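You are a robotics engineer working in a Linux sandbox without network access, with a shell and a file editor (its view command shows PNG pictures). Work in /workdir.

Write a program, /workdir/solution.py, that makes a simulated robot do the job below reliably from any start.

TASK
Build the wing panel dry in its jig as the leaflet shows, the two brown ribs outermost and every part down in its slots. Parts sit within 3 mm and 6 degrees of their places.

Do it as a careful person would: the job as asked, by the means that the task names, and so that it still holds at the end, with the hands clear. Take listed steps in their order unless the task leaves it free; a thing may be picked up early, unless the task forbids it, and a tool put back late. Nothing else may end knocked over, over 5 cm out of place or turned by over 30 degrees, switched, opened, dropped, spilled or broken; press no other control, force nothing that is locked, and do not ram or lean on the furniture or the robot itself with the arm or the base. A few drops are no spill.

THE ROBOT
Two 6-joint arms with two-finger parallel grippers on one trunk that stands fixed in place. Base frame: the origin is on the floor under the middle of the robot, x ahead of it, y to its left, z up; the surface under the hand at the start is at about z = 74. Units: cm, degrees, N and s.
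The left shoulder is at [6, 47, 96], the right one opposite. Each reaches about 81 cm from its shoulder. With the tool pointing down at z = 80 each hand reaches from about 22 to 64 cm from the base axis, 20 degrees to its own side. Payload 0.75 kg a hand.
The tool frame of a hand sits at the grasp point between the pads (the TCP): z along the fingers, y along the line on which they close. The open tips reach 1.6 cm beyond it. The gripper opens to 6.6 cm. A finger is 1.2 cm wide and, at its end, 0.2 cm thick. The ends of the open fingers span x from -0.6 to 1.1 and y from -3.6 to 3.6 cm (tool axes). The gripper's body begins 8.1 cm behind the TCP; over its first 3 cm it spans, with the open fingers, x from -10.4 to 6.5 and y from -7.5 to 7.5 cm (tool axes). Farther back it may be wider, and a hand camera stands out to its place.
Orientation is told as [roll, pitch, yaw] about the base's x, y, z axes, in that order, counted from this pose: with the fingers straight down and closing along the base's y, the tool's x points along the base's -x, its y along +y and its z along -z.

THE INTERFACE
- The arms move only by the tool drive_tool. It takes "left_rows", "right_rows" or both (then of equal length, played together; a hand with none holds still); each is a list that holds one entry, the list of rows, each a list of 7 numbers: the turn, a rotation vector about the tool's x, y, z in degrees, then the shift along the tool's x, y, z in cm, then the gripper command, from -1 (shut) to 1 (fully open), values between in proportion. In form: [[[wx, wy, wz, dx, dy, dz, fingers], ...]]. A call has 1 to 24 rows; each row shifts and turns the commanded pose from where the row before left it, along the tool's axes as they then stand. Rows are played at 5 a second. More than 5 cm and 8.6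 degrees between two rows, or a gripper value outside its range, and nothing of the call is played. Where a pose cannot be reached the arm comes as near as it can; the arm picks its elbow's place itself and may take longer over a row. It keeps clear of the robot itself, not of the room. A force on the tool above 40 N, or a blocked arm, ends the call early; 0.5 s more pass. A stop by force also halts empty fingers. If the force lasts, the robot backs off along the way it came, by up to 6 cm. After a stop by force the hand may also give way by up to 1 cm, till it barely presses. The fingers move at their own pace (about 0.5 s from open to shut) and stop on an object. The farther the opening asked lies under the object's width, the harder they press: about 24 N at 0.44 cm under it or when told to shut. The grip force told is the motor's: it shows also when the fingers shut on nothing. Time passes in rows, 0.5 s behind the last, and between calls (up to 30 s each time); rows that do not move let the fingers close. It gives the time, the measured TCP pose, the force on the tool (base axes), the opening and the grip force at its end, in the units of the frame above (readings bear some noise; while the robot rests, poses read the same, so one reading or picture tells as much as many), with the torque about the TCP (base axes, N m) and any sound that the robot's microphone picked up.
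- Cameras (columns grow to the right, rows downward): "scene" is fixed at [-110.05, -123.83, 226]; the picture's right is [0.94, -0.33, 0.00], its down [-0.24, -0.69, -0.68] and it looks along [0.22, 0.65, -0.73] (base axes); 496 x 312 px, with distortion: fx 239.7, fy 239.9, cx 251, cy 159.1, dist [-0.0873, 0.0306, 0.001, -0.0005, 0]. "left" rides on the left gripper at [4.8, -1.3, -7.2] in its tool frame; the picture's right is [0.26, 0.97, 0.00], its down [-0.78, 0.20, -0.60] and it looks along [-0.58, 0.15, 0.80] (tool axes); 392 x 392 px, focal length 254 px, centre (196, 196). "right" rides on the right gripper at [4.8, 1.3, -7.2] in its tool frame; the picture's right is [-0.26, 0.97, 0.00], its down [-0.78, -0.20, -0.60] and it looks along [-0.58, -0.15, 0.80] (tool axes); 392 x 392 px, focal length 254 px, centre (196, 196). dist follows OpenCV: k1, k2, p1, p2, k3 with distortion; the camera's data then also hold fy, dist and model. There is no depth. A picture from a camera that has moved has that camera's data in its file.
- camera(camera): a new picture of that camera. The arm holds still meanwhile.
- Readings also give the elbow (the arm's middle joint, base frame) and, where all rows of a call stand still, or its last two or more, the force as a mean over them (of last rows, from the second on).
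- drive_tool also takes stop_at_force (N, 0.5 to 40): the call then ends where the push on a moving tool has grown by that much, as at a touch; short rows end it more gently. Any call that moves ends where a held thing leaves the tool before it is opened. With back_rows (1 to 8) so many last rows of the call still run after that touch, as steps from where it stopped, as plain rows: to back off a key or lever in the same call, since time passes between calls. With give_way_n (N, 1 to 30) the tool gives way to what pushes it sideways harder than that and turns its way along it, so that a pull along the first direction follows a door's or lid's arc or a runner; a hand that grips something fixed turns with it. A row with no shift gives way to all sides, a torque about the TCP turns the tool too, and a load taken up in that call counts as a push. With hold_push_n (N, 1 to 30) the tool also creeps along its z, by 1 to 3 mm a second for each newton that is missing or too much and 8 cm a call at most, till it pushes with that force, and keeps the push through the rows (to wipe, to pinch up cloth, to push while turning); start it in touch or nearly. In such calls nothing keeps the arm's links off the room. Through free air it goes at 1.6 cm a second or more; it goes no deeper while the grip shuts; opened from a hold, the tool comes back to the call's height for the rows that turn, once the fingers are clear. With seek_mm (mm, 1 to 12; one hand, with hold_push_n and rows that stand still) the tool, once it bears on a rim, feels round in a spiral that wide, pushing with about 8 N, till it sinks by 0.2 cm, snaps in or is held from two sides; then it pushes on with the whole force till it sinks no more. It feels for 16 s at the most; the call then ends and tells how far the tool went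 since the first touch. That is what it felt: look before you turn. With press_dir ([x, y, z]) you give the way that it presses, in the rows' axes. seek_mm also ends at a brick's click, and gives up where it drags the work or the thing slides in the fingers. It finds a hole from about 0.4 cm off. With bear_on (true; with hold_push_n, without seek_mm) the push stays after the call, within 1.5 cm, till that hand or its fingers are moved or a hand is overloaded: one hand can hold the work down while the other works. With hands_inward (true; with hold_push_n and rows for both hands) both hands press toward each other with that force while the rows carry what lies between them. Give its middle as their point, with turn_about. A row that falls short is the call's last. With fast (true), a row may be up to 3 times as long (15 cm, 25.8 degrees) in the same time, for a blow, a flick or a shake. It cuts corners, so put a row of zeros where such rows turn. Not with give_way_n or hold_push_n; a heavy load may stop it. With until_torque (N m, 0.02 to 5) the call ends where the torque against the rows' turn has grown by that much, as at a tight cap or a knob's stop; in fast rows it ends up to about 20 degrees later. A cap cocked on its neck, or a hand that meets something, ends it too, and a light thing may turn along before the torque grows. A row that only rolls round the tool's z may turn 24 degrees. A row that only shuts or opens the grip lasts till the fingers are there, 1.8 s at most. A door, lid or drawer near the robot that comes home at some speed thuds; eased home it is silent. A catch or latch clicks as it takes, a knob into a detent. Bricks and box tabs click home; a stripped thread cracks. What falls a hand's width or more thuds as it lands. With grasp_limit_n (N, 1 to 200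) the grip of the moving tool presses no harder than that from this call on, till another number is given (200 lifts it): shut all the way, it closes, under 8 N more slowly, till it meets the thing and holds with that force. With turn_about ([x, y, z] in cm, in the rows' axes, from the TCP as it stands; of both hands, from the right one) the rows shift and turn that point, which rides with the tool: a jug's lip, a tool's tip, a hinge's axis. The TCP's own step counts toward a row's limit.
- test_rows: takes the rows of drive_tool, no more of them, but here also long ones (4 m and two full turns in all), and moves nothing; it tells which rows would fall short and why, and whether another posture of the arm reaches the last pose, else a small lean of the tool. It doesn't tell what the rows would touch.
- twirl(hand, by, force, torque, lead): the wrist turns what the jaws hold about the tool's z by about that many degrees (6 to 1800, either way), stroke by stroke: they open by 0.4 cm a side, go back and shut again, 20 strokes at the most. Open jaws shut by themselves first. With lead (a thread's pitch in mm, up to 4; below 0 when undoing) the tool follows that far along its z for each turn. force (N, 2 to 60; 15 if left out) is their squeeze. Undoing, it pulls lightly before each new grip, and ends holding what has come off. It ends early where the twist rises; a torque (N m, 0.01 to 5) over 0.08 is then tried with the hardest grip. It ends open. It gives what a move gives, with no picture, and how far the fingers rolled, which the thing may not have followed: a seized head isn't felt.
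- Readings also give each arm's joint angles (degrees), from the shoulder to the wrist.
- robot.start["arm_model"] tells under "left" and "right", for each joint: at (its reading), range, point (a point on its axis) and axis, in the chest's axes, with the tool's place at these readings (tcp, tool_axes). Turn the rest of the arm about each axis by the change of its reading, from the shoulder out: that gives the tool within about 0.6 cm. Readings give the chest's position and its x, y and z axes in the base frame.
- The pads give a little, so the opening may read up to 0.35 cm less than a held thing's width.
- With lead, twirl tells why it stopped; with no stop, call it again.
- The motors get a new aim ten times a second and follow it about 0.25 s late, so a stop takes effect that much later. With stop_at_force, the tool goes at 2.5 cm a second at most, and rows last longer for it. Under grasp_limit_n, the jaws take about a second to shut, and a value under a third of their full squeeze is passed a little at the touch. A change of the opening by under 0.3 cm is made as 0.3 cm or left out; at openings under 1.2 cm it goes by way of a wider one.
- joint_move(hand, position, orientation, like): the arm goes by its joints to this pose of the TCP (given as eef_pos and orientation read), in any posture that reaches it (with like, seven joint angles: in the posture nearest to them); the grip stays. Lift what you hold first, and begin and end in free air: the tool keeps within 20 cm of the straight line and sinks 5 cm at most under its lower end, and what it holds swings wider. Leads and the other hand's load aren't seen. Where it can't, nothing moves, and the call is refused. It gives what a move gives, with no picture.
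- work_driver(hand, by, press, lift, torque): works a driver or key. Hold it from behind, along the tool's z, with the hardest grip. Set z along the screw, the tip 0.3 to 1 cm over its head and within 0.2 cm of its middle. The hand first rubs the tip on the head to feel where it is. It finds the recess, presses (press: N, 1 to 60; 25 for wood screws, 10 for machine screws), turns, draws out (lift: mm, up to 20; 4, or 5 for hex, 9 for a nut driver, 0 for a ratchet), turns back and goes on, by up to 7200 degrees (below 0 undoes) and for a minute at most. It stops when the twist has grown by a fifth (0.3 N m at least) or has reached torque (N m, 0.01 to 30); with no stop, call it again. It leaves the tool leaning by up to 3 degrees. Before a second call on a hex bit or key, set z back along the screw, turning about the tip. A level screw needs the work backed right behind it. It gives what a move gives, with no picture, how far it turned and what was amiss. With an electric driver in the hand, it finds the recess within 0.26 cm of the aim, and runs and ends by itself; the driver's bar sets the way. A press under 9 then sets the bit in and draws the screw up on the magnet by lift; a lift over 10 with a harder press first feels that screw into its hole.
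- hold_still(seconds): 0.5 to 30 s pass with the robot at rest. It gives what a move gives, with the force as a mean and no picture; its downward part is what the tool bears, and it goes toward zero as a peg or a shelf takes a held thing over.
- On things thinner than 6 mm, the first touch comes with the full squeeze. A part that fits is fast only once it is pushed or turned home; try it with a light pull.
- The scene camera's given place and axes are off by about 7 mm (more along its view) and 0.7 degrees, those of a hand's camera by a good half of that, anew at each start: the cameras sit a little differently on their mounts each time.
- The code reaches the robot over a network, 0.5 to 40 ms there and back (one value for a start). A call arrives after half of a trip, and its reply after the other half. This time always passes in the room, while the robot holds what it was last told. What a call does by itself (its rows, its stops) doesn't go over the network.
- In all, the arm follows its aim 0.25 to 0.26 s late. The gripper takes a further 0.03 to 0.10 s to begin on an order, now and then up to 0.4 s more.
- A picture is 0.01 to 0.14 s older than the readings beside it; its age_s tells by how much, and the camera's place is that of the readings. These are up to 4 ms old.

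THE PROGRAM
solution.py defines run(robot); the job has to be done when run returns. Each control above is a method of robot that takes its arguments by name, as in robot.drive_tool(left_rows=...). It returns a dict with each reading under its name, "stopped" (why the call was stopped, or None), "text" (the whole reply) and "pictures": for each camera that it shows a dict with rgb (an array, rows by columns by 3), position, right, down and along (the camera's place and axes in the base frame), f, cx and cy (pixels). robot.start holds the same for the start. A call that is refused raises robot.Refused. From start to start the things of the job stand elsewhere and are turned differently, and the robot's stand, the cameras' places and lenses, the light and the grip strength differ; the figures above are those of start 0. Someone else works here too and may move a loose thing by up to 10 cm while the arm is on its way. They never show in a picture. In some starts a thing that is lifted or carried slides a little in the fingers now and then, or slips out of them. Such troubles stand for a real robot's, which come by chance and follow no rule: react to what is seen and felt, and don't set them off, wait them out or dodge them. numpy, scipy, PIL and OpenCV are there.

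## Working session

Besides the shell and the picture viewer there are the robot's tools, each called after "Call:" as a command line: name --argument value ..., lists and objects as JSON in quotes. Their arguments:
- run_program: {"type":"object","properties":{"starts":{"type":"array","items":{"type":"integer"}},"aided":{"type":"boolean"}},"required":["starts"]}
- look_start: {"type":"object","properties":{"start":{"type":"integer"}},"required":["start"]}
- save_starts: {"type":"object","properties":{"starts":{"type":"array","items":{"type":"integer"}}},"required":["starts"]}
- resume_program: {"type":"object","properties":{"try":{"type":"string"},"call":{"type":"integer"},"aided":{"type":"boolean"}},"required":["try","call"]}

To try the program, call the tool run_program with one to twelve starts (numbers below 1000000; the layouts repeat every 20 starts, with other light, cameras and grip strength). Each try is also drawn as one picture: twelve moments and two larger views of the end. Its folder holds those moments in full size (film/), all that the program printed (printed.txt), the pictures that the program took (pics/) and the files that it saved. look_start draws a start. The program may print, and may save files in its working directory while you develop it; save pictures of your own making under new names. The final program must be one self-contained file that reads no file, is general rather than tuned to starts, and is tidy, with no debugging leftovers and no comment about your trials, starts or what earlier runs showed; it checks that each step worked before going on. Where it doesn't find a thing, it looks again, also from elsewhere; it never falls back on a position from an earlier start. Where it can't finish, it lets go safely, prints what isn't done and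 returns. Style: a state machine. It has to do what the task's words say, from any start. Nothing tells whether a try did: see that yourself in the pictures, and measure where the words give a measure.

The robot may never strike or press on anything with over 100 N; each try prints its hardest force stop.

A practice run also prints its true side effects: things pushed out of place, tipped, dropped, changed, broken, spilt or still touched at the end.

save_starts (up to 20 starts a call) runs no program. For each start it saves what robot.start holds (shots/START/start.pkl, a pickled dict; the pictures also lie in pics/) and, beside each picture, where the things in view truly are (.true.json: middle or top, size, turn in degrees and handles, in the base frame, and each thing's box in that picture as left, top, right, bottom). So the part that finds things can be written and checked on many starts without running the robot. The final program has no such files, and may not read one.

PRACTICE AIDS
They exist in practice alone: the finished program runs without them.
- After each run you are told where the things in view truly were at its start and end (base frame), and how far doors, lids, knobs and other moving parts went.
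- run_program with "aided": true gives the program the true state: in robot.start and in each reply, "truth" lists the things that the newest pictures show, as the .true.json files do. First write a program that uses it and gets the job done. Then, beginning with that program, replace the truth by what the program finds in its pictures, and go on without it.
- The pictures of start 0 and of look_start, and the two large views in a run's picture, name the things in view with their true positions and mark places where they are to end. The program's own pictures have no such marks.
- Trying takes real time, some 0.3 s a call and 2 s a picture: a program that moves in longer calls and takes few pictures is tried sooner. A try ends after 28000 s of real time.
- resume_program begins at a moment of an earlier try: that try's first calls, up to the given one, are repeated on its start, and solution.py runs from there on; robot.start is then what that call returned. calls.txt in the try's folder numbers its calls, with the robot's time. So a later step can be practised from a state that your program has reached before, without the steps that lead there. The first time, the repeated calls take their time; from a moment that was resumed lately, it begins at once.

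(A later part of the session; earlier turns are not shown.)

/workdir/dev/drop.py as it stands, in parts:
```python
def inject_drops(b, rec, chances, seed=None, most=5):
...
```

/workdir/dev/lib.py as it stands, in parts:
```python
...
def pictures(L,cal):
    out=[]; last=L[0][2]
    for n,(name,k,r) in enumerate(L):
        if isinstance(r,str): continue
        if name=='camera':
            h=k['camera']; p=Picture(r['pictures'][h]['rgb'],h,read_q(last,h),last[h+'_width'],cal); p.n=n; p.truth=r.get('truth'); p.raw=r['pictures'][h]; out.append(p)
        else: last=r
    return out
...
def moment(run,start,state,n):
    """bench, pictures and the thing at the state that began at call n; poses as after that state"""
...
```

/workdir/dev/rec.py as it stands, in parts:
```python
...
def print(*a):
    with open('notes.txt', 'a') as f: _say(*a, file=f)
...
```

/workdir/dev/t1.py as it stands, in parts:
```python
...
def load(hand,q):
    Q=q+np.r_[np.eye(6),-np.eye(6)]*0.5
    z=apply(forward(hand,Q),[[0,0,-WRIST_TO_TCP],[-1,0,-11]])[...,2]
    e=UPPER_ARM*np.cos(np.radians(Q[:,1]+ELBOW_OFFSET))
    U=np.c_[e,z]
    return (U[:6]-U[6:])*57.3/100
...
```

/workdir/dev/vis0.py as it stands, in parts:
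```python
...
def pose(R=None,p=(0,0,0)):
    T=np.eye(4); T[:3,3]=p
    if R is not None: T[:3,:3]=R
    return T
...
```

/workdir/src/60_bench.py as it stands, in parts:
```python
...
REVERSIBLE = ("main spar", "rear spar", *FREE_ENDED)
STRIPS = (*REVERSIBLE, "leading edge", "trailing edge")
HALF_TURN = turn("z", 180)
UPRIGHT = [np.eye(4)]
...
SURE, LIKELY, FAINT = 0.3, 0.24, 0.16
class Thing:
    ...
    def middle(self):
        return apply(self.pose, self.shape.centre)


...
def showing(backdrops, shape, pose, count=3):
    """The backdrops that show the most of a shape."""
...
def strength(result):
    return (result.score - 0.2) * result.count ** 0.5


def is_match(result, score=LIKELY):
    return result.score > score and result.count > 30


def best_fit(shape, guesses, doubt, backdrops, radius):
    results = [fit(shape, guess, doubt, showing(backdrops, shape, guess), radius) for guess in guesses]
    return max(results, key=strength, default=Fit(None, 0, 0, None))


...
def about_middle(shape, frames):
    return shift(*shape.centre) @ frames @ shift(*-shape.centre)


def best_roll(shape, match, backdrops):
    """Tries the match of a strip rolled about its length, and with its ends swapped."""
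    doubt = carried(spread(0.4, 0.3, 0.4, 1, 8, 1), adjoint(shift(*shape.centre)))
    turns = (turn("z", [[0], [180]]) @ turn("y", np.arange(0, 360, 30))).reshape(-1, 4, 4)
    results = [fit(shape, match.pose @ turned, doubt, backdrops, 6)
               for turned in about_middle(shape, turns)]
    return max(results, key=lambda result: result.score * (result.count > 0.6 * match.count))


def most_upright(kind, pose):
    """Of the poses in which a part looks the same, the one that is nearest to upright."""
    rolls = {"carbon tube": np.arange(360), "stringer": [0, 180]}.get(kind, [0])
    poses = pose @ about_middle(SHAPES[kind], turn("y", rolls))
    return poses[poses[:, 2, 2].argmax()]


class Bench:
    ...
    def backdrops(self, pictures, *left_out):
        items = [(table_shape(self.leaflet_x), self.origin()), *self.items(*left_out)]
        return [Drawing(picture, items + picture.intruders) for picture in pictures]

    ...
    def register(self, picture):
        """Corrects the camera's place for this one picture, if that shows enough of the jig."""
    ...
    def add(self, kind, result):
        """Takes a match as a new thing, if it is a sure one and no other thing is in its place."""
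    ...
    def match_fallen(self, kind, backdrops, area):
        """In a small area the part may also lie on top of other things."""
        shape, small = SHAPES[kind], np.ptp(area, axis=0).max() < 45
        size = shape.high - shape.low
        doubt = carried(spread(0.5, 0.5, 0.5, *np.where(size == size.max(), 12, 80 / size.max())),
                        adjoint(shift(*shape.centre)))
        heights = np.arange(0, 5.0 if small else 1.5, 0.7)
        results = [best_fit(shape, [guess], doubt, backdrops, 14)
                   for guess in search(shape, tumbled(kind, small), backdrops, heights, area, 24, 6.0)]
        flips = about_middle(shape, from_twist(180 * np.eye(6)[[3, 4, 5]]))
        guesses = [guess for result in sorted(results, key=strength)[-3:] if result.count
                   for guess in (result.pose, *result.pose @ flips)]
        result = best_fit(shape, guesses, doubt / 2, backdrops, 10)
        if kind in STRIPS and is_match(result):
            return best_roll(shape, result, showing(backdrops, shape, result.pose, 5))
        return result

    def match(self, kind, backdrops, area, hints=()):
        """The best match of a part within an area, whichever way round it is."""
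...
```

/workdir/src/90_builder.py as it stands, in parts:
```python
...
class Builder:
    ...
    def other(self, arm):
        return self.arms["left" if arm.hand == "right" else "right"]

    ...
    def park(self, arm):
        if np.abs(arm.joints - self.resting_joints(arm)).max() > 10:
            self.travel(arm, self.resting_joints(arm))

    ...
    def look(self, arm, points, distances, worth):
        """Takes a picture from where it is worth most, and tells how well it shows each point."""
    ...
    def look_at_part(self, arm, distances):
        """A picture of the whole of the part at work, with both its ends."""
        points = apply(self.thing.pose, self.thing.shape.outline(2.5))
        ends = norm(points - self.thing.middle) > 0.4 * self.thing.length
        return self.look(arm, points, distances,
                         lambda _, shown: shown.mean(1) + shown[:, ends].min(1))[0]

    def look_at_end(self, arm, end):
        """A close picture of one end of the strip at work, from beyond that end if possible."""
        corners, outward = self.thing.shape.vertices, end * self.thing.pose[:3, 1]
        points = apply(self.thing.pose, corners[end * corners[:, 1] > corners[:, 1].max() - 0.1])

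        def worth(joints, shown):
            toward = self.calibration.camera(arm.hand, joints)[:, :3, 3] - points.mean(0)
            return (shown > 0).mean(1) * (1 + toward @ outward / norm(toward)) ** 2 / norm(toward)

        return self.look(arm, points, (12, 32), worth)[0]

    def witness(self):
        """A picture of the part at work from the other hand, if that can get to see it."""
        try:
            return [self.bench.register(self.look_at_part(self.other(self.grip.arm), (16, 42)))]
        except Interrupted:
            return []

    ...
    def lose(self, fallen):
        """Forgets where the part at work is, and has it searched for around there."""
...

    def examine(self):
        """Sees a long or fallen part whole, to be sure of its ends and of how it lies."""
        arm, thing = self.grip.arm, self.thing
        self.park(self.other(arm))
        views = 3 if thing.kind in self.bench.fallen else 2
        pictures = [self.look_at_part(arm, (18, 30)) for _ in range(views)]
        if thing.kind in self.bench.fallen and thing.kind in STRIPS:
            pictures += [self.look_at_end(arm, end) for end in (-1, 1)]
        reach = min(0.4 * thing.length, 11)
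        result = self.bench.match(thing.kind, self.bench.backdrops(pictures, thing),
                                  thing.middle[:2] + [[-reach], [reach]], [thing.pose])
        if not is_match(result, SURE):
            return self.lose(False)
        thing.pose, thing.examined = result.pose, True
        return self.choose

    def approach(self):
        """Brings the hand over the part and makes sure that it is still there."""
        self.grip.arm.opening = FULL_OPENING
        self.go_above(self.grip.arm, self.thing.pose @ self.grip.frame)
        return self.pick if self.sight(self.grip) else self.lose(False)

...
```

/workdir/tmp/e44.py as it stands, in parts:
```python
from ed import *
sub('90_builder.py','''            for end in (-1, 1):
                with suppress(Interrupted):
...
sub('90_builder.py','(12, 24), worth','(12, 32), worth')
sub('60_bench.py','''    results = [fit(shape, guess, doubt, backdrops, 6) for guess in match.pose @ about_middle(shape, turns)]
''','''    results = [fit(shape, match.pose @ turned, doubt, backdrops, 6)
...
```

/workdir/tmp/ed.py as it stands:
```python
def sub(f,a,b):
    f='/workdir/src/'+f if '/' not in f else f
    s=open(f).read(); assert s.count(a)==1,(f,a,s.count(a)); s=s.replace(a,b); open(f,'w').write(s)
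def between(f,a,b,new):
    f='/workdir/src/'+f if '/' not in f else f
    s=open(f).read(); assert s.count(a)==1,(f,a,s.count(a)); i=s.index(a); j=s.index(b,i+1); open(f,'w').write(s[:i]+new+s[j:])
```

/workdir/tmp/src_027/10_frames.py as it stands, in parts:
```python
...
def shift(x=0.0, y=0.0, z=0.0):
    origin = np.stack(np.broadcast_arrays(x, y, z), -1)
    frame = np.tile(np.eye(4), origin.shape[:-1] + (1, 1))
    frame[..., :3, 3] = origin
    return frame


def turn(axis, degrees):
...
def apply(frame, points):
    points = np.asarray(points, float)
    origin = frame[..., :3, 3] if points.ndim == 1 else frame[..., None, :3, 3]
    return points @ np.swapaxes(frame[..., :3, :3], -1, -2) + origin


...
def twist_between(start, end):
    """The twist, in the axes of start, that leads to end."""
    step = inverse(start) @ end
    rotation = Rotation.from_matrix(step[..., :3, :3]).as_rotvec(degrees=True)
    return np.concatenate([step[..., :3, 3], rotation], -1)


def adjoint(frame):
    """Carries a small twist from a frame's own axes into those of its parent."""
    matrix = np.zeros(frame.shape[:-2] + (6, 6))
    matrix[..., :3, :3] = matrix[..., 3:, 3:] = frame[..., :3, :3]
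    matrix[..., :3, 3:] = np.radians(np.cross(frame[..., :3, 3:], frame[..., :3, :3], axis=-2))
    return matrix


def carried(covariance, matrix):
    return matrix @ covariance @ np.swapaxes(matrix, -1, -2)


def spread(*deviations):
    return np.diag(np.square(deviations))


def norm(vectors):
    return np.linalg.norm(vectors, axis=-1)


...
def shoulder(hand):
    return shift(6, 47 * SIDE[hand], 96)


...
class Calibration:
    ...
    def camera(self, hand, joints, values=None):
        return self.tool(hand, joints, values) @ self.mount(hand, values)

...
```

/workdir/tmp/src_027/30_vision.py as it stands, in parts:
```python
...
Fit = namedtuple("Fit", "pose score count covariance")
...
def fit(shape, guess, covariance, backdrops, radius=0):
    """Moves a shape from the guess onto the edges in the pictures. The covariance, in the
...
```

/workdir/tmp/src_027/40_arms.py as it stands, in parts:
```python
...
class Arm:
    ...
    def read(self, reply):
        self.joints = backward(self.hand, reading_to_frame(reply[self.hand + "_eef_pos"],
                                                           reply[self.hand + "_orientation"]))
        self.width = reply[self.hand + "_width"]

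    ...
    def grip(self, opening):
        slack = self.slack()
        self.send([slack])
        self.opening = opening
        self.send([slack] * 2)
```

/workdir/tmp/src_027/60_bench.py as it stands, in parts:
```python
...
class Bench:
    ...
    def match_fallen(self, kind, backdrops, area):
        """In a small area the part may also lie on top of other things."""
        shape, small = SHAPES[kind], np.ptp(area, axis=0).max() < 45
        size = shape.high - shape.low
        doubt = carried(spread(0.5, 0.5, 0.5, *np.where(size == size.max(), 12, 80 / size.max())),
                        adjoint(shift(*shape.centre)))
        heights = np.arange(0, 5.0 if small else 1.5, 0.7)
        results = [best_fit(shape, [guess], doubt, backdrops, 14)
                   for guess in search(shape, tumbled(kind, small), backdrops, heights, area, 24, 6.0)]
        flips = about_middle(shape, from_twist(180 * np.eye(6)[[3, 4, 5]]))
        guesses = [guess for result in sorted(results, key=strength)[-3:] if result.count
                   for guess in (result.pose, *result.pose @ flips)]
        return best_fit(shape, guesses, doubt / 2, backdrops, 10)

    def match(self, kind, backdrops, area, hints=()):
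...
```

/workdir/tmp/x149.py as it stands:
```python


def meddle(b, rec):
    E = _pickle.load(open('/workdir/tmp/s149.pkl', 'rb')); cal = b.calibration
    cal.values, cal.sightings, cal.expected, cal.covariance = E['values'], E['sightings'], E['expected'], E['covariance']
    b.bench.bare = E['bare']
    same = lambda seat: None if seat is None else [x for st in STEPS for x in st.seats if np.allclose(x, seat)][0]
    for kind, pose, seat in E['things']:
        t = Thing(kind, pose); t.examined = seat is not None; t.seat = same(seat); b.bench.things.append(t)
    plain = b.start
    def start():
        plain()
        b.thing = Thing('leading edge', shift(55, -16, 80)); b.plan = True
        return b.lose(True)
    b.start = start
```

```bash
cd /workdir/tmp; cat > e45.py <<'EOF'
from ed import *
sub('90_builder.py','''            pictures += [self.look_at_end(arm, end) for end in (-1, 1)]
''','''            pictures.append(self.look_at_end(arm))
''')
between('90_builder.py','    def look_at_end(','    def witness(self):','''    def look_at_end(self, arm):
        """A close picture of the nearer end of the strip at work, which shows how it is rolled."""
        corners, along = self.thing.shape.vertices, self.thing.pose[:3, 1]
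        end = np.copysign(1, (shoulder(arm.hand)[:3, 3] - self.thing.middle) @ along)
        points = apply(self.thing.pose, corners[end * corners[:, 1] > corners[:, 1].max() - 0.1])

        def worth(joints, shown):
            toward = self.calibration.camera(arm.hand, joints)[:, :3, 3] - points.mean(0)
            return (shown > 0).mean(1) * (1 + end * toward @ along / norm(toward)) ** 2 / norm(toward)

        return self.look(arm, points, (12, 32), worth)[0]

''')
EOF
python3 e45.py; grep -n "def look_at_end" -A16 ../src/90_builder.py; cd ..; cat > tmp/t14.py <<'EOF'
exec(open('/workdir/dev/lib.py').read())
T=pickle.load(open('/workdir/tmp/le149.pkl','rb'))
S=pickle.load(open('/workdir/runs/031_start149/snaps.pkl','rb'))
ns=[s['n'] for s in S if s['state']=='examine']
for n in [ns[int(a)] for a in sys.argv[1:]]:
    b,Q,th,s=moment(31,149,'examine',n); b.fallen.add(th.kind); b.leaflet_x=19.5; sh=th.shape
    bk=b.backdrops(Q,th); t0=time.time()
    r=b.match(th.kind,bk,th.middle[:2]+[[-11],[11]],[th.pose])
    C=shift(*sh.centre)
    print(n,len(Q),'prior',twist_between(T@C,th.pose@C),'found',round(r.score,2),r.count,twist_between(T@C,r.pose@C),round(time.time()-t0))
    doubt = carried(spread(0.4, 0.3, 0.4, 1, 8, 1), adjoint(shift(*sh.centre)))
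    turns = (turn("z", [[0], [180]]) @ turn("y", np.arange(0, 360, 30))).reshape(-1, 4, 4)
    R=[fit(sh,r.pose@g,doubt,bk,6) for g in about_middle(sh,turns)]
    for q in sorted(R,key=lambda q:-q.score)[:4]: print('   ',round(q.score,2),q.count,round(strength(q),1),twist_between(T@C,q.pose@C))
EOF
(python3 tmp/t14.py 0 1 2 > tmp/o1.txt 2>&1 &  python3 tmp/t14.py 3 4 5 > tmp/o2.txt 2>&1; wait); cat tmp/o1.txt tmp/o2.txt
```

```text
189:    def look_at_end(self, arm):
190-        """A close picture of the nearer end of the strip at work, which shows how it is rolled."""
191-        corners, along = self.thing.shape.vertices, self.thing.pose[:3, 1]
192-        end = np.copysign(1, (shoulder(arm.hand)[:3, 3] - self.thing.middle) @ along)
193-        points = apply(self.thing.pose, corners[end * corners[:, 1] > corners[:, 1].max() - 0.1])
194-
195-        def worth(joints, shown):
196-            toward = self.calibration.camera(arm.hand, joints)[:, :3, 3] - points.mean(0)
197-            return (shown > 0).mean(1) * (1 + end * toward @ along / norm(toward)) ** 2 / norm(toward)
198-
199-        return self.look(arm, points, (12, 32), worth)[0]
200-
201-    def witness(self):
202-        """A picture of the part at work from the other hand, if that can get to see it."""
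203-        try:
204-            return [self.bench.register(self.look_at_part(self.other(self.grip.arm), (16, 42)))]
205-        except Interrupted:
9 4 prior [  0.56   0.15  -0.21  79.47  -0.02 161.41] found 0.37 545 [  -0.26    0.29   -0.19 -115.63    0.12  137.91] 81
    0.4 549 4.6 [  -0.44    0.22   -0.39  138.07   -0.17 -114.18]
    0.39 543 4.4 [  -0.33    0.27   -0.23  123.98   -0.12 -130.2 ]
    0.36 704 4.4 [ -0.36   0.14  -0.26  -0.79 -18.61   0.75]
    0.35 744 4.1 [-0.14  0.06 -0.07 -0.03  1.4  -0.07]
20 4 prior [  0.56   0.15  -0.21  79.47  -0.02 161.41] found 0.39 706 [-0.14  0.09  0.    0.06  0.86 -0.34] 74
    0.47 570 6.4 [-0.16  0.09 -0.02  0.   -0.86 -0.19]
    0.43 556 5.3 [  0.34   0.1   -0.29  77.11  -0.34 162.4 ]
    0.41 560 5.0 [  0.34   0.11  -0.3   80.44  -0.41 160.7 ]
    0.41 782 5.8 [-0.13  0.09  0.01  0.06  1.54 -0.28]
30 4 prior [  0.56   0.15  -0.21  79.47  -0.02 161.41] found 0.37 680 [  0.27   0.13  -0.16  42.08  -0.3  174.93] 77
    0.44 584 5.7 [  0.43   0.11  -0.23  73.92  -0.43 163.97]
    0.39 587 4.7 [  -0.29    0.13   -0.19 -129.5    -0.01  124.7 ]
    0.37 814 5.0 [-0.08  0.11  0.02  0.26  0.18 -0.18]
    0.35 600 3.7 [   0.05    0.15   -0.93   -0.42 -170.73   -0.63]
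40 4 prior [  0.56   0.15  -0.21  79.47  -0.02 161.41] found 0.45 554 [  -0.46    0.1    -0.39 -135.14    0.03  117.94] 78
    0.43 557 5.5 [  -0.3     0.1    -0.2  -122.84    0.27  131.08]
    0.43 568 5.4 [  -0.32    0.09   -0.24 -127.6     0.38  126.52]
    0.38 565 4.4 [   0.07    0.09   -1.     -0.33 -179.38   -0.39]
    0.36 575 3.8 [  0.31   0.09  -0.33  69.34  -0.4  165.89]
49 4 prior [  0.56   0.15  -0.21  79.47  -0.02 161.41] found 0.36 819 [-0.03  0.15  0.03  0.13  0.54 -0.34] 76
    0.37 571 4.2 [  0.49   0.16  -0.23  77.    -0.75 162.49]
    0.36 589 4.0 [  -0.28    0.14   -0.28 -132.6     0.12  121.73]
    0.36 819 4.7 [-0.02  0.16  0.02  0.11 -0.25 -0.27]
    0.36 571 3.9 [  -0.27    0.15   -0.27  132.18   -0.1  -122.1 ]
61 4 prior [  0.56   0.15  -0.21  79.47  -0.02 161.41] found 0.48 509 [   0.41    0.37   -0.18  -68.61   -0.05 -166.37] 77
    0.48 513 6.4 [   0.42    0.37   -0.17  -68.01   -0.07 -166.61]
    0.45 525 5.6 [   0.      0.27   -0.94    0.06 -165.49   -0.17]
    0.43 515 5.2 [  -0.25    0.15   -0.13 -125.58   -0.08  128.77]
    0.43 520 5.1 [  -0.36    0.16   -0.3   139.35    0.13 -113.73]
```

```bash
cd /workdir; cat > tmp/t15.py <<'EOF'
exec(open('/workdir/dev/lib.py').read())
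import functools
rd=functools.lru_cache(1)(rd)
T=pickle.load(open('/workdir/tmp/le149.pkl','rb'))
S=pickle.load(open('/workdir/runs/031_start149/snaps.pkl','rb'))
ns=[s['n'] for s in S if s['state']=='examine']
for n in [ns[int(a)] for a in sys.argv[1:]]:
    b,Q,th,s=moment(31,149,'examine',n); b.fallen.add(th.kind); b.leaflet_x=19.5; sh=th.shape
    Q=[b.register(p) for p in Q]
    bk=b.backdrops(Q,th); t0=time.time()
    C=shift(*sh.centre)
    doubt = carried(spread(0.4, 0.3, 0.4, 1, 8, 1), adjoint(C))
    d2 = carried(spread(0.25, 0.1, 0.25, .3, 4, .3), adjoint(C))
    turns = (turn("z", [[0], [180]]) @ turn("y", np.arange(0, 360, 30))).reshape(-1, 4, 4)
    R=[fit(sh,th.pose@g,doubt,bk[:3],6) for g in about_middle(sh,turns)]
    E=[fit(sh,r.pose,d2,bk[3:],10) for r in R]
    print(n,[np.round(norm(twist_between(np.eye(4),p.correction)[:3]),2) for p in Q],round(time.time()-t0))
    for q,e in sorted(zip(R,E),key=lambda q:-q[0].score-q[1].score)[:4]: print('   ',round(q.score,2),q.count,round(e.score,2),e.count,twist_between(T@C,q.pose@C))
EOF
(python3 tmp/t15.py 0 1 2 3 4 5 > tmp/o1.txt 2>&1 &  python3 tmp/t15.py 6 7 8 9 10 11 > tmp/o2.txt 2>&1; wait); cat tmp/o1.txt tmp/o2.txt
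```

```text
9 [np.float64(0.1), np.float64(0.13), np.float64(0.1), np.float64(0.07)] 11
    0.45 504 0.64 53 [-0.07 -0.   -0.   -0.21 -5.83  0.21]
    0.45 477 0.26 63 [  -0.23   -0.     -0.19  132.09   -0.03 -121.98]
    0.34 636 0.35 52 [ 0.32  0.13  0.16 -0.57 20.05  0.17]
    0.34 484 0.34 64 [  0.54   0.02  -0.12  73.6   -0.55 164.12]
20 [np.float64(0.15), np.float64(0.11), np.float64(0.11), np.float64(0.05)] 13
    0.5 729 0.67 56 [ 0.02  0.    0.05  0.08  1.37 -0.09]
    0.46 644 0.68 56 [-0.    0.    0.01  0.03  0.02 -0.02]
    0.45 499 0.39 63 [  0.51   0.    -0.25  79.92  -0.49 160.98]
    0.45 501 0.38 65 [  0.48  -0.    -0.27  76.38  -0.25 162.8 ]
30 [np.float64(0.15), np.float64(0.1), np.float64(0.09), np.float64(0.12)] 12
    0.4 758 0.65 63 [-0.03  0.04 -0.03 -0.24  0.54  0.06]
    0.52 510 0.35 72 [  0.5    0.01  -0.22  73.7    0.49 164.1 ]
    0.49 512 0.25 74 [  -0.27    0.04   -0.26  130.76   -0.26 -122.78]
    0.46 506 0.25 72 [  -0.23    0.04   -0.22  126.98   -0.32 -126.83]
40 [np.float64(0.09), np.float64(0.13), np.float64(0.13), np.float64(0.0)] 11
    0.47 748 0.62 35 [-0.    0.    0.02  0.01 -0.71 -0.07]
    0.5 523 0.41 36 [  -0.12    0.02   -0.09 -121.83    0.11  132.1 ]
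    0.46 544 0.39 37 [  -0.18    0.43   -0.15  127.08   -0.17 -126.54]
    0.34 650 0.37 36 [   0.29    0.01   -0.51 -172.77    0.97  -50.  ]
49 [np.float64(0.12), np.float64(0.12), np.float64(0.14), np.float64(0.03)] 10
    0.45 763 0.49 49 [-0.    0.03  0.02  0.   -0.33 -0.02]
    0.45 516 0.29 50 [  0.48   0.03  -0.28  73.78   0.24 164.01]
    0.43 616 0.24 37 [ 0.28  0.03  0.18 -0.07 20.58 -0.06]
    0.49 517 0.16 52 [   0.05    0.02   -0.98    0.08 -168.26    0.03]
61 [np.float64(0.13), np.float64(0.1), np.float64(0.1), np.float64(0.03)] 8
    0.46 540 0.41 46 [-0.06  0.01  0.   -0.04 -5.36  0.12]
    0.5 464 0.23 46 [  -0.19    0.11   -0.15  123.8    -0.09 -130.29]
    0.52 467 0.16 51 [   0.02    0.13   -1.05    0.35 -164.96    0.76]
    0.49 469 0.19 41 [  0.24   0.11  -0.98  -0.13 175.54  -0.24]
71 [np.float64(0.12), np.float64(0.12), np.float64(0.16), np.float64(0.0)] 12
    0.41 545 0.58 40 [-0.07 -0.02 -0.02 -0.04 -5.91  0.12]
    0.4 485 0.28 45 [  -0.14    0.     -0.1  -122.29    0.07  131.98]
    0.44 471 0.23 51 [  -0.3    -0.03   -0.31  135.98   -0.1  -117.07]
    0.42 489 0.21 51 [  0.48  -0.03  -0.2   67.95   0.41 166.65]
83 [np.float64(0.1), np.float64(0.11), np.float64(0.09), np.float64(0.03)] 11
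    0.48 610 0.39 57 [-0.07 -0.   -0.04 -0.15 -5.26  0.27]
    0.52 477 0.24 43 [  -0.21    0.     -0.19  128.96    0.03 -125.19]
    0.44 479 0.29 51 [   0.46    0.01   -0.25  -69.98   -0.14 -165.84]
    0.49 476 0.22 49 [   0.06    0.02   -1.      0.35 -164.54    0.53]
93 [np.float64(0.08), np.float64(0.1), np.float64(0.11), np.float64(0.08)] 11
    0.45 715 0.58 54 [ 0.    0.03  0.03 -0.06 -1.07  0.  ]
    0.53 492 0.36 65 [  0.5    0.01  -0.24  73.21  -0.03 164.31]
    0.52 493 0.34 66 [  -0.21    0.03   -0.18  130.72   -0.04 -123.53]
    0.48 490 0.36 65 [  -0.12    0.04   -0.08 -122.47    0.12  131.85]
103 [np.float64(0.11), np.float64(0.12), np.float64(0.14), np.float64(0.04)] 10
    0.46 755 0.67 59 [ 0.02  0.03  0.05  0.02  1.73 -0.05]
    0.45 759 0.67 59 [-0.02  0.04 -0.   -0.13 -0.19  0.12]
    0.41 690 0.42 74 [ -0.29   0.04  -0.35  -0.98 -20.56   1.13]
    0.42 576 0.4 68 [  0.49   0.02  -0.27  79.75  -0.17 161.07]
113 [np.float64(0.11), np.float64(0.12), np.float64(0.11), np.float64(0.0)] 9
    0.53 596 0.54 64 [-0.04  0.01 -0.02 -0.15 -4.93  0.14]
    0.46 504 0.3 62 [  0.52   0.04  -0.2   73.41  -0.29 164.13]
    0.49 511 0.22 62 [  -0.08    0.05   -0.06 -117.59    0.18  135.84]
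    0.47 505 0.21 62 [  0.43   0.05  -0.79   0.6  173.31   0.31]
123 [np.float64(0.13), np.float64(0.16), np.float64(0.13), np.float64(0.07)] 10
    0.52 503 0.43 95 [  -0.23   -0.01   -0.23  134.17   -0.2  -119.4 ]
    0.49 492 0.44 88 [  -0.14    0.03   -0.12 -126.4     0.13  127.99]
    0.46 578 0.42 116 [  0.25   0.02  -1.02 136.86   0.03 116.74]
    0.43 659 0.43 86 [ -0.18   0.01  -0.15  -0.75 -16.34   0.67]
```

```bash
cd /workdir/tmp; cat > e46.py <<'EOF'
from ed import *
between('60_bench.py','def best_roll(','def most_upright(','''def best_roll(shape, pose, backdrops, end_view):
    """Turns a strip about its length, or end for end, to what a view of its end bears out."""
    to_middle = adjoint(shift(*shape.centre))
    doubt, end_doubt = spread(0.4, 0.3, 0.4, 1, 8, 1), spread(0.25, 0.1, 0.25, 0.3, 4, 0.3)
    turns = (turn("z", [[0], [180]]) @ turn("y", np.arange(0, 360, 30))).reshape(-1, 4, 4)
    results = [fit(shape, pose @ turned, carried(doubt, to_middle), backdrops, 6)
               for turned in about_middle(shape, turns)]

    def worth(result):
        return result.score + fit(shape, result.pose, carried(end_doubt, to_middle), end_view, 10).score

    return max(filter(is_match, results), key=worth, default=Fit(pose, 0, 0, None)).pose


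''')
sub('60_bench.py','''        result = best_fit(shape, guesses, doubt / 2, backdrops, 10)
        if kind in STRIPS and is_match(result):
            return best_roll(shape, result, showing(backdrops, shape, result.pose, 5))
        return result
''','''        return best_fit(shape, guesses, doubt / 2, backdrops, 10)
''')
sub('60_bench.py','''STRIPS = (*REVERSIBLE, "leading edge", "trailing edge")
''','''PROFILED = ("leading edge", "trailing edge")
STRIPS = (*REVERSIBLE, *PROFILED)
''')
between('90_builder.py','    def examine(self):','    def approach(self):','''    def examine(self):
        """Sees a long or fallen part whole, to be sure of its ends and of how it lies."""
        arm, thing, bench = self.grip.arm, self.thing, self.bench
        self.park(self.other(arm))
        if thing.kind in bench.fallen:
            pictures = [bench.register(self.look_at_part(arm, (18, 30))) for _ in range(3)]
        else:
            pictures = [self.look_at_part(arm, (18, 30)) for _ in range(2)]
        backdrops, reach = bench.backdrops(pictures, thing), min(0.4 * thing.length, 11)
        result = bench.match(thing.kind, backdrops, thing.middle[:2] + [[-reach], [reach]], [thing.pose])
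        if not is_match(result, SURE):
            return self.lose(False)
        thing.pose, thing.examined = result.pose, True
        if thing.kind in bench.fallen and thing.kind in PROFILED:
            end_view = bench.backdrops([bench.register(self.look_at_end(arm))], thing)
            thing.pose = best_roll(thing.shape, thing.pose, backdrops, end_view)
        return self.choose

''')
EOF
python3 e46.py; cd ..; awk 'length>104{print FILENAME": "FNR}' src/*.py; ./mk dev tmp/x149.py
```

```text
src/90_builder.py: 398
2589 solution.py
```

Call:
resume_program --try "029_start149" --call 641 --aided false

```text
start 149: the program ran to its end; ended at 1433 s after 93 calls; force stops 0; side effects: none; picture: runs/032_start149/film.png
truly, at the start (base frame, cm): main spar middle [32.3, -2.0, 76.0], turned -91.0 degrees; rear spar middle [30.4, 5.7, 75.5], turned -91.0 degrees; end rib middle [62.0, 36.8, 76.1], turned -90.0 degrees; foam core rib middle [62.0, 43.8, 76.1], turned -90.0 degrees; foam core rib middle [62.0, 40.3, 76.1], turned -90.0 degrees; foam core rib middle [62.0, 33.3, 76.1], turned -90.0 degrees; foam core rib middle [62.0, 29.8, 76.1], turned -90.0 degrees; foam core rib middle [62.1, 22.8, 76.1], turned -90.0 degrees; end rib middle [62.1, 26.3, 76.1], turned -90.0 degrees; servo mount middle [40.8, 39.1, 75.5], turned -78.0 degrees; servo mount middle [41.5, 20.7, 75.5], turned -51.0 degrees; carbon tube middle [49.6, -29.5, 75.9], turned -20.0 degrees; spruce stringer middle [48.2, -33.2, 75.8], turned -20.0 degrees; leading edge strip middle [46.6, -37.6, 76.5], turned -20.0 degrees; trailing edge strip middle [44.4, -43.5, 76.0], turned -20.0 degrees; spar holder middle [30.3, -1.9, 74.8], turned -91.0 degrees
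truly, at the end (base frame, cm): main spar middle [47.2, -3.5, 77.6], turned -90.0 degrees; rear spar middle [54.7, -3.5, 77.1], turned -90.0 degrees; end rib middle [50.3, 11.5, 77.7], turned -90.0 degrees; foam core rib middle [50.3, -8.5, 77.7], turned -90.0 degrees; foam core rib middle [50.3, -13.5, 77.7], turned -90.0 degrees; foam core rib middle [50.3, 1.5, 77.7], turned -90.0 degrees; foam core rib middle [50.3, 6.5, 77.7], turned -90.0 degrees; foam core rib middle [50.3, -3.5, 77.7], turned -90.0 degrees; end rib middle [50.3, -18.5, 77.7], turned -90.0 degrees; servo mount middle [50.9, -11.1, 77.7], turned -90.0 degrees; servo mount middle [51.1, 3.9, 77.7], turned -90.0 degrees; carbon tube middle [45.2, -3.5, 78.4], turned 90.0 degrees; spruce stringer middle [52.8, -3.4, 78.2], turned 90.0 degrees; leading edge strip middle [42.6, -3.5, 77.3], turned -90.0 degrees; trailing edge strip middle [58.8, -3.6, 76.8], turned -90.0 degrees; blue mailer left inner wall middle [41.7, -63.1, 74.1], turned to 0.0 degrees (shut 90.0, open 0.0)
truly, parts that move: blue mailer left inner wall turns from 90 (shut) to 0 (open) degrees: 0 at the start, 0 to 0 on the way, 0 at the end; blue mailer left front ear turns from 90 (shut) to 0 (open) degrees: -0 at the start, -0 to -0 on the way, -0 at the end; blue mailer left outer wall turns from 90 (shut) to 0 (open) degrees: -0 at the start, -0 to -0 on the way, -0 at the end; blue mailer left back ear turns from 90 (shut) to 0 (open) degrees: 0 at the start, 0 to 0 on the way, 0 at the end; blue mailer front wall turns from 90 (shut) to 0 (open) degrees: 0 at the start, 0 to 0 on the way, 0 at the end; blue mailer left lid wing turns from 90 (shut) to 0 (open) degrees: 0 at the start, 0 to 0 on the way, 0 at the end
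seated 15 troubles 1 the leading edge is not where it was calls 93 clock 1433.1 cpu 166
```

```bash
cd /workdir; grep -v "miss \[" runs/032_start149/notes.txt | cut -c1-190; sed -n 398p src/90_builder.py
```

```text
   TROUBLE 1 the leading edge is not where it was
[2] survey
   match_standing leading edge 0.38 356 [ 65.51 -20.01  76.56] [0.1  0.15 0.98]
   match_fallen leading edge 0.44 370 [ 59.5  -15.77  78.95] [-0.96  0.23 -0.15]
   missing {}
   found leading edge [ 59.45 -15.69  78.96] up [-0.96  0.23 -0.17] heading 57
[9] examine
   match_standing leading edge 0.34 549 [ 59.13 -15.54  77.06] [0.14 0.07 0.99]
   match_fallen leading edge 0.45 779 [ 59.4  -16.15  78.29] [0.31 0.21 0.93]
   examined leading edge [ 59.37 -16.14  78.31] up [0.31 0.21 0.93] heading 56
[17] approach leading edge right cost 3.6 lean 12 at [0.   2.5  0.53] [ 59.37 -16.14  78.31] up [0.31 0.21 0.93] heading 56
   located leading edge 0.51 157 [ 0.11  0.06 -0.01  0.31 -0.32 -0.23] max [0.05 0.14 0.14]
[19] pick
   width 1.63 grasp [ 0.1  -0.   -0.04 -0.    0.09 -0.  ]
[26] carry
[27] aim
   located leading edge 0.46 237 [ 0.06 -0.18 -0.04 -0.33 -0.23 -0.06] max [0.08 0.18 0.13]
   in hand [-0.18  0.06 -0.01 -0.24 -0.33 -0.01] width 1.63
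[31] insert
[37] release
[40] inspect
   located leading edge 0.51 223 [ 0.    0.03  0.02 -0.13 -0.12 -0.08] max [0.02 0.04 0.06]
   SEAT [43.37 -3.46 76.15] OK
[44] examine
   examined trailing edge [ 45.2  -43.42  75.83] up [0.01 0.01 1.  ] heading 70
[52] approach trailing edge right cost 4.0 lean 25 at [ 0.06 -6.3  -0.2 ] [ 45.2  -43.42  75.83] up [0.01 0.01 1.  ] heading 70
   located trailing edge 0.82 200 [-0.07 -0.09 -0.01 -0.22 -0.02  0.13] max [0.07 0.13 0.07]
[55] pick
   width 3.62 grasp [ 0.1  0.   0.   0.   0.1 -0. ]
[63] carry
[64] aim
   located trailing edge 0.44 433 [ 0.09  0.37  0.07 -1.46  0.25 -0.45] max [0.21 0.43 0.46]
   in hand [-0.43 -0.07  0.06 -0.13  1.51 -0.32] width 3.62
[68] insert
[72] release
[75] inspect
   located trailing edge 0.64 424 [ 0.01 -0.05  0.03 -0.2   0.23  0.12] max [0.04 0.05 0.1 ]
   SEAT [59.6  -3.44 76.6 ] OK
[79] check
   located trailing edge 0.71 691 [ 0.02 -0.02  0.04 -0.14  0.17  0.16] max [0.06 0.03 0.09]
   located main spar 0.54 716 [ 0.04  0.04 -0.09 -0.37  0.08  0.02] max [0.05 0.06 0.2 ]
   located rear spar 0.59 752 [ 0.07  0.02  0.    0.1  -0.24  0.08] max [0.09 0.02 0.04]
   located end rib 0.6 360 [ 0.06  0.03  0.06 -0.03 -0.12 -0.29] max [0.06 0.06 0.08]
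   located end rib 0.54 242 [ 0.05  0.02  0.   -0.24  0.19  0.14] max [0.06 0.04 0.03]
   located foam rib 0.41 493 [ 0.07 -0.01  0.08 -1.12  0.08 -0.04] max [0.07 0.05 0.1 ]
   located foam rib 0.42 475 [ 0.07  0.01  0.05 -0.73  0.25 -0.23] max [0.09 0.06 0.08]
   located foam rib 0.4 429 [ 0.09 -0.01 -0.02 -0.21  0.15 -0.1 ] max [0.09 0.02 0.04]
   located foam rib 0.39 497 [ 0.05 -0.01 -0.02 -0.4   0.06  0.05] max [0.05 0.02 0.03]
   located foam rib 0.38 538 [ 0.05 -0.01  0.04  0.38 -0.14 -0.21] max [0.05 0.04 0.06]
   located servo mount 0.37 334 [-0.02 -0.07  0.02  0.1  -0.48  0.12] max [0.05 0.08 0.05]
   located servo mount 0.31 337 [ 0.13 -0.04  0.05  0.21 -0.25 -0.08] max [0.13 0.05 0.07]
   located carbon tube 0.42 442 [ 0.07  0.03 -0.   -0.15  0.03  0.08] max [0.09 0.03 0.05]
   located stringer 0.58 1082 [ 0.14  0.08 -0.01 -0.11 -1.24  0.17] max [0.19 0.08 0.05]
   located leading edge 0.59 433 [ 0.01  0.04  0.03 -0.37 -0.01  0.04] max [0.02 0.05 0.13]
[91] finish
The wing panel is built.
        result = bench.match(thing.kind, backdrops, thing.middle[:2] + [[-reach], [reach]], [thing.pose])
```

View /workdir/runs/032_start149/film.png

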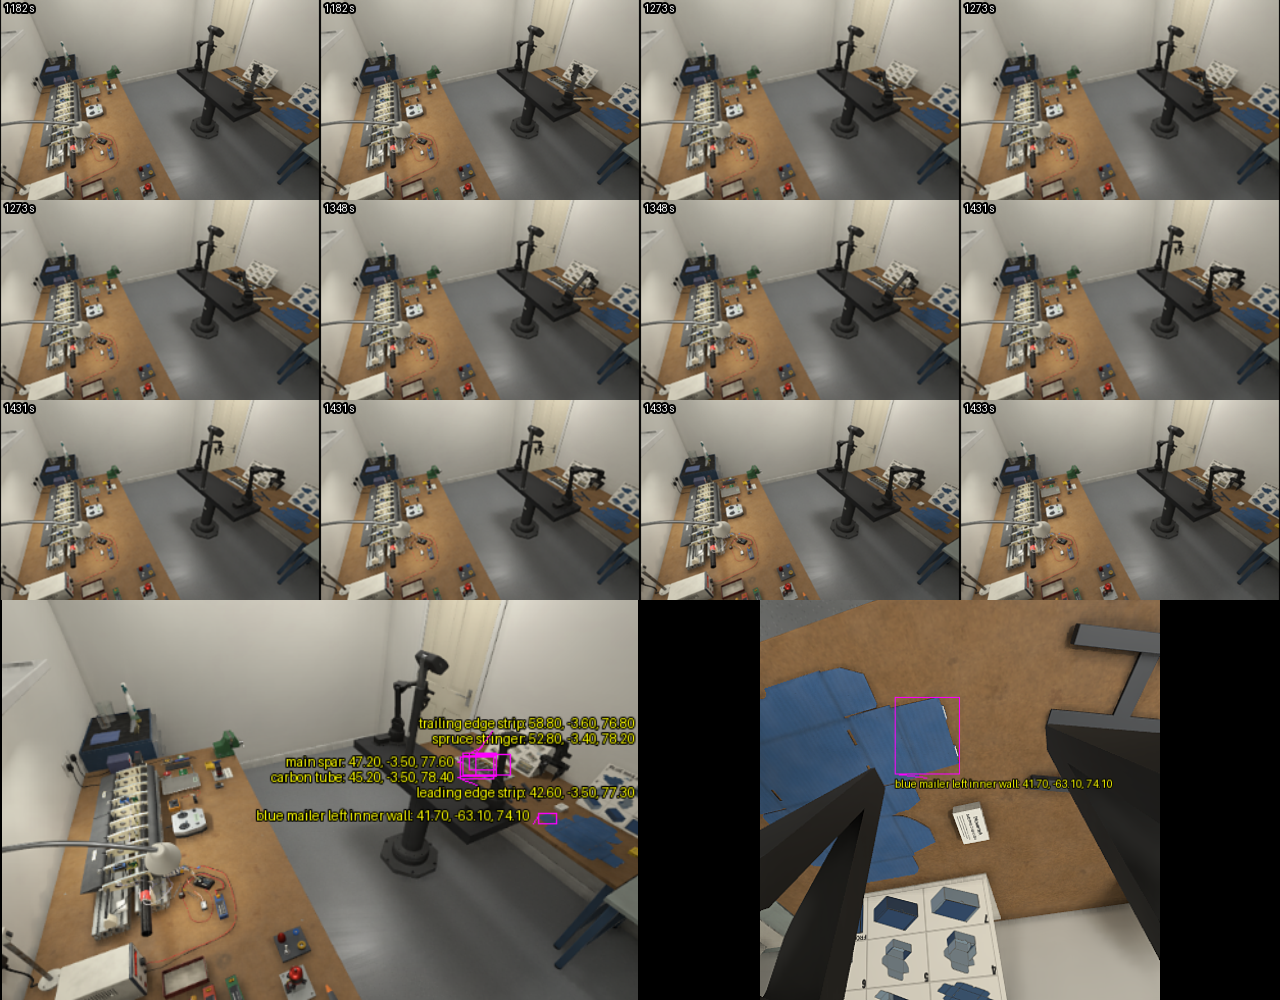

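```bash
cd /workdir/tmp; cat > e47.py <<'EOF'
from ed import *
sub('90_builder.py','''        result = bench.match(thing.kind, backdrops, thing.middle[:2] + [[-reach], [reach]], [thing.pose])
''','''        area = thing.middle[:2] + [[-reach], [reach]]
        result = bench.match(thing.kind, backdrops, area, [thing.pose])
''')
EOF
python3 e47.py; cat > xdrop.py <<'EOF'


def meddle(b, rec):
    inject_drops(b, rec, {'leading edge': 1, 'trailing edge': 1, 'stringer': 0.25, 'carbon tube': 0.25})
EOF
cd ..; awk 'length>104{print FILENAME": "FNR}' src/*.py; ./mk dev "dev/drop.py tmp/xdrop.py"; df -h /workdir | tail -1
```

```text
2604 solution.py
/dev/vda        252G   13G   69G  16% /
```

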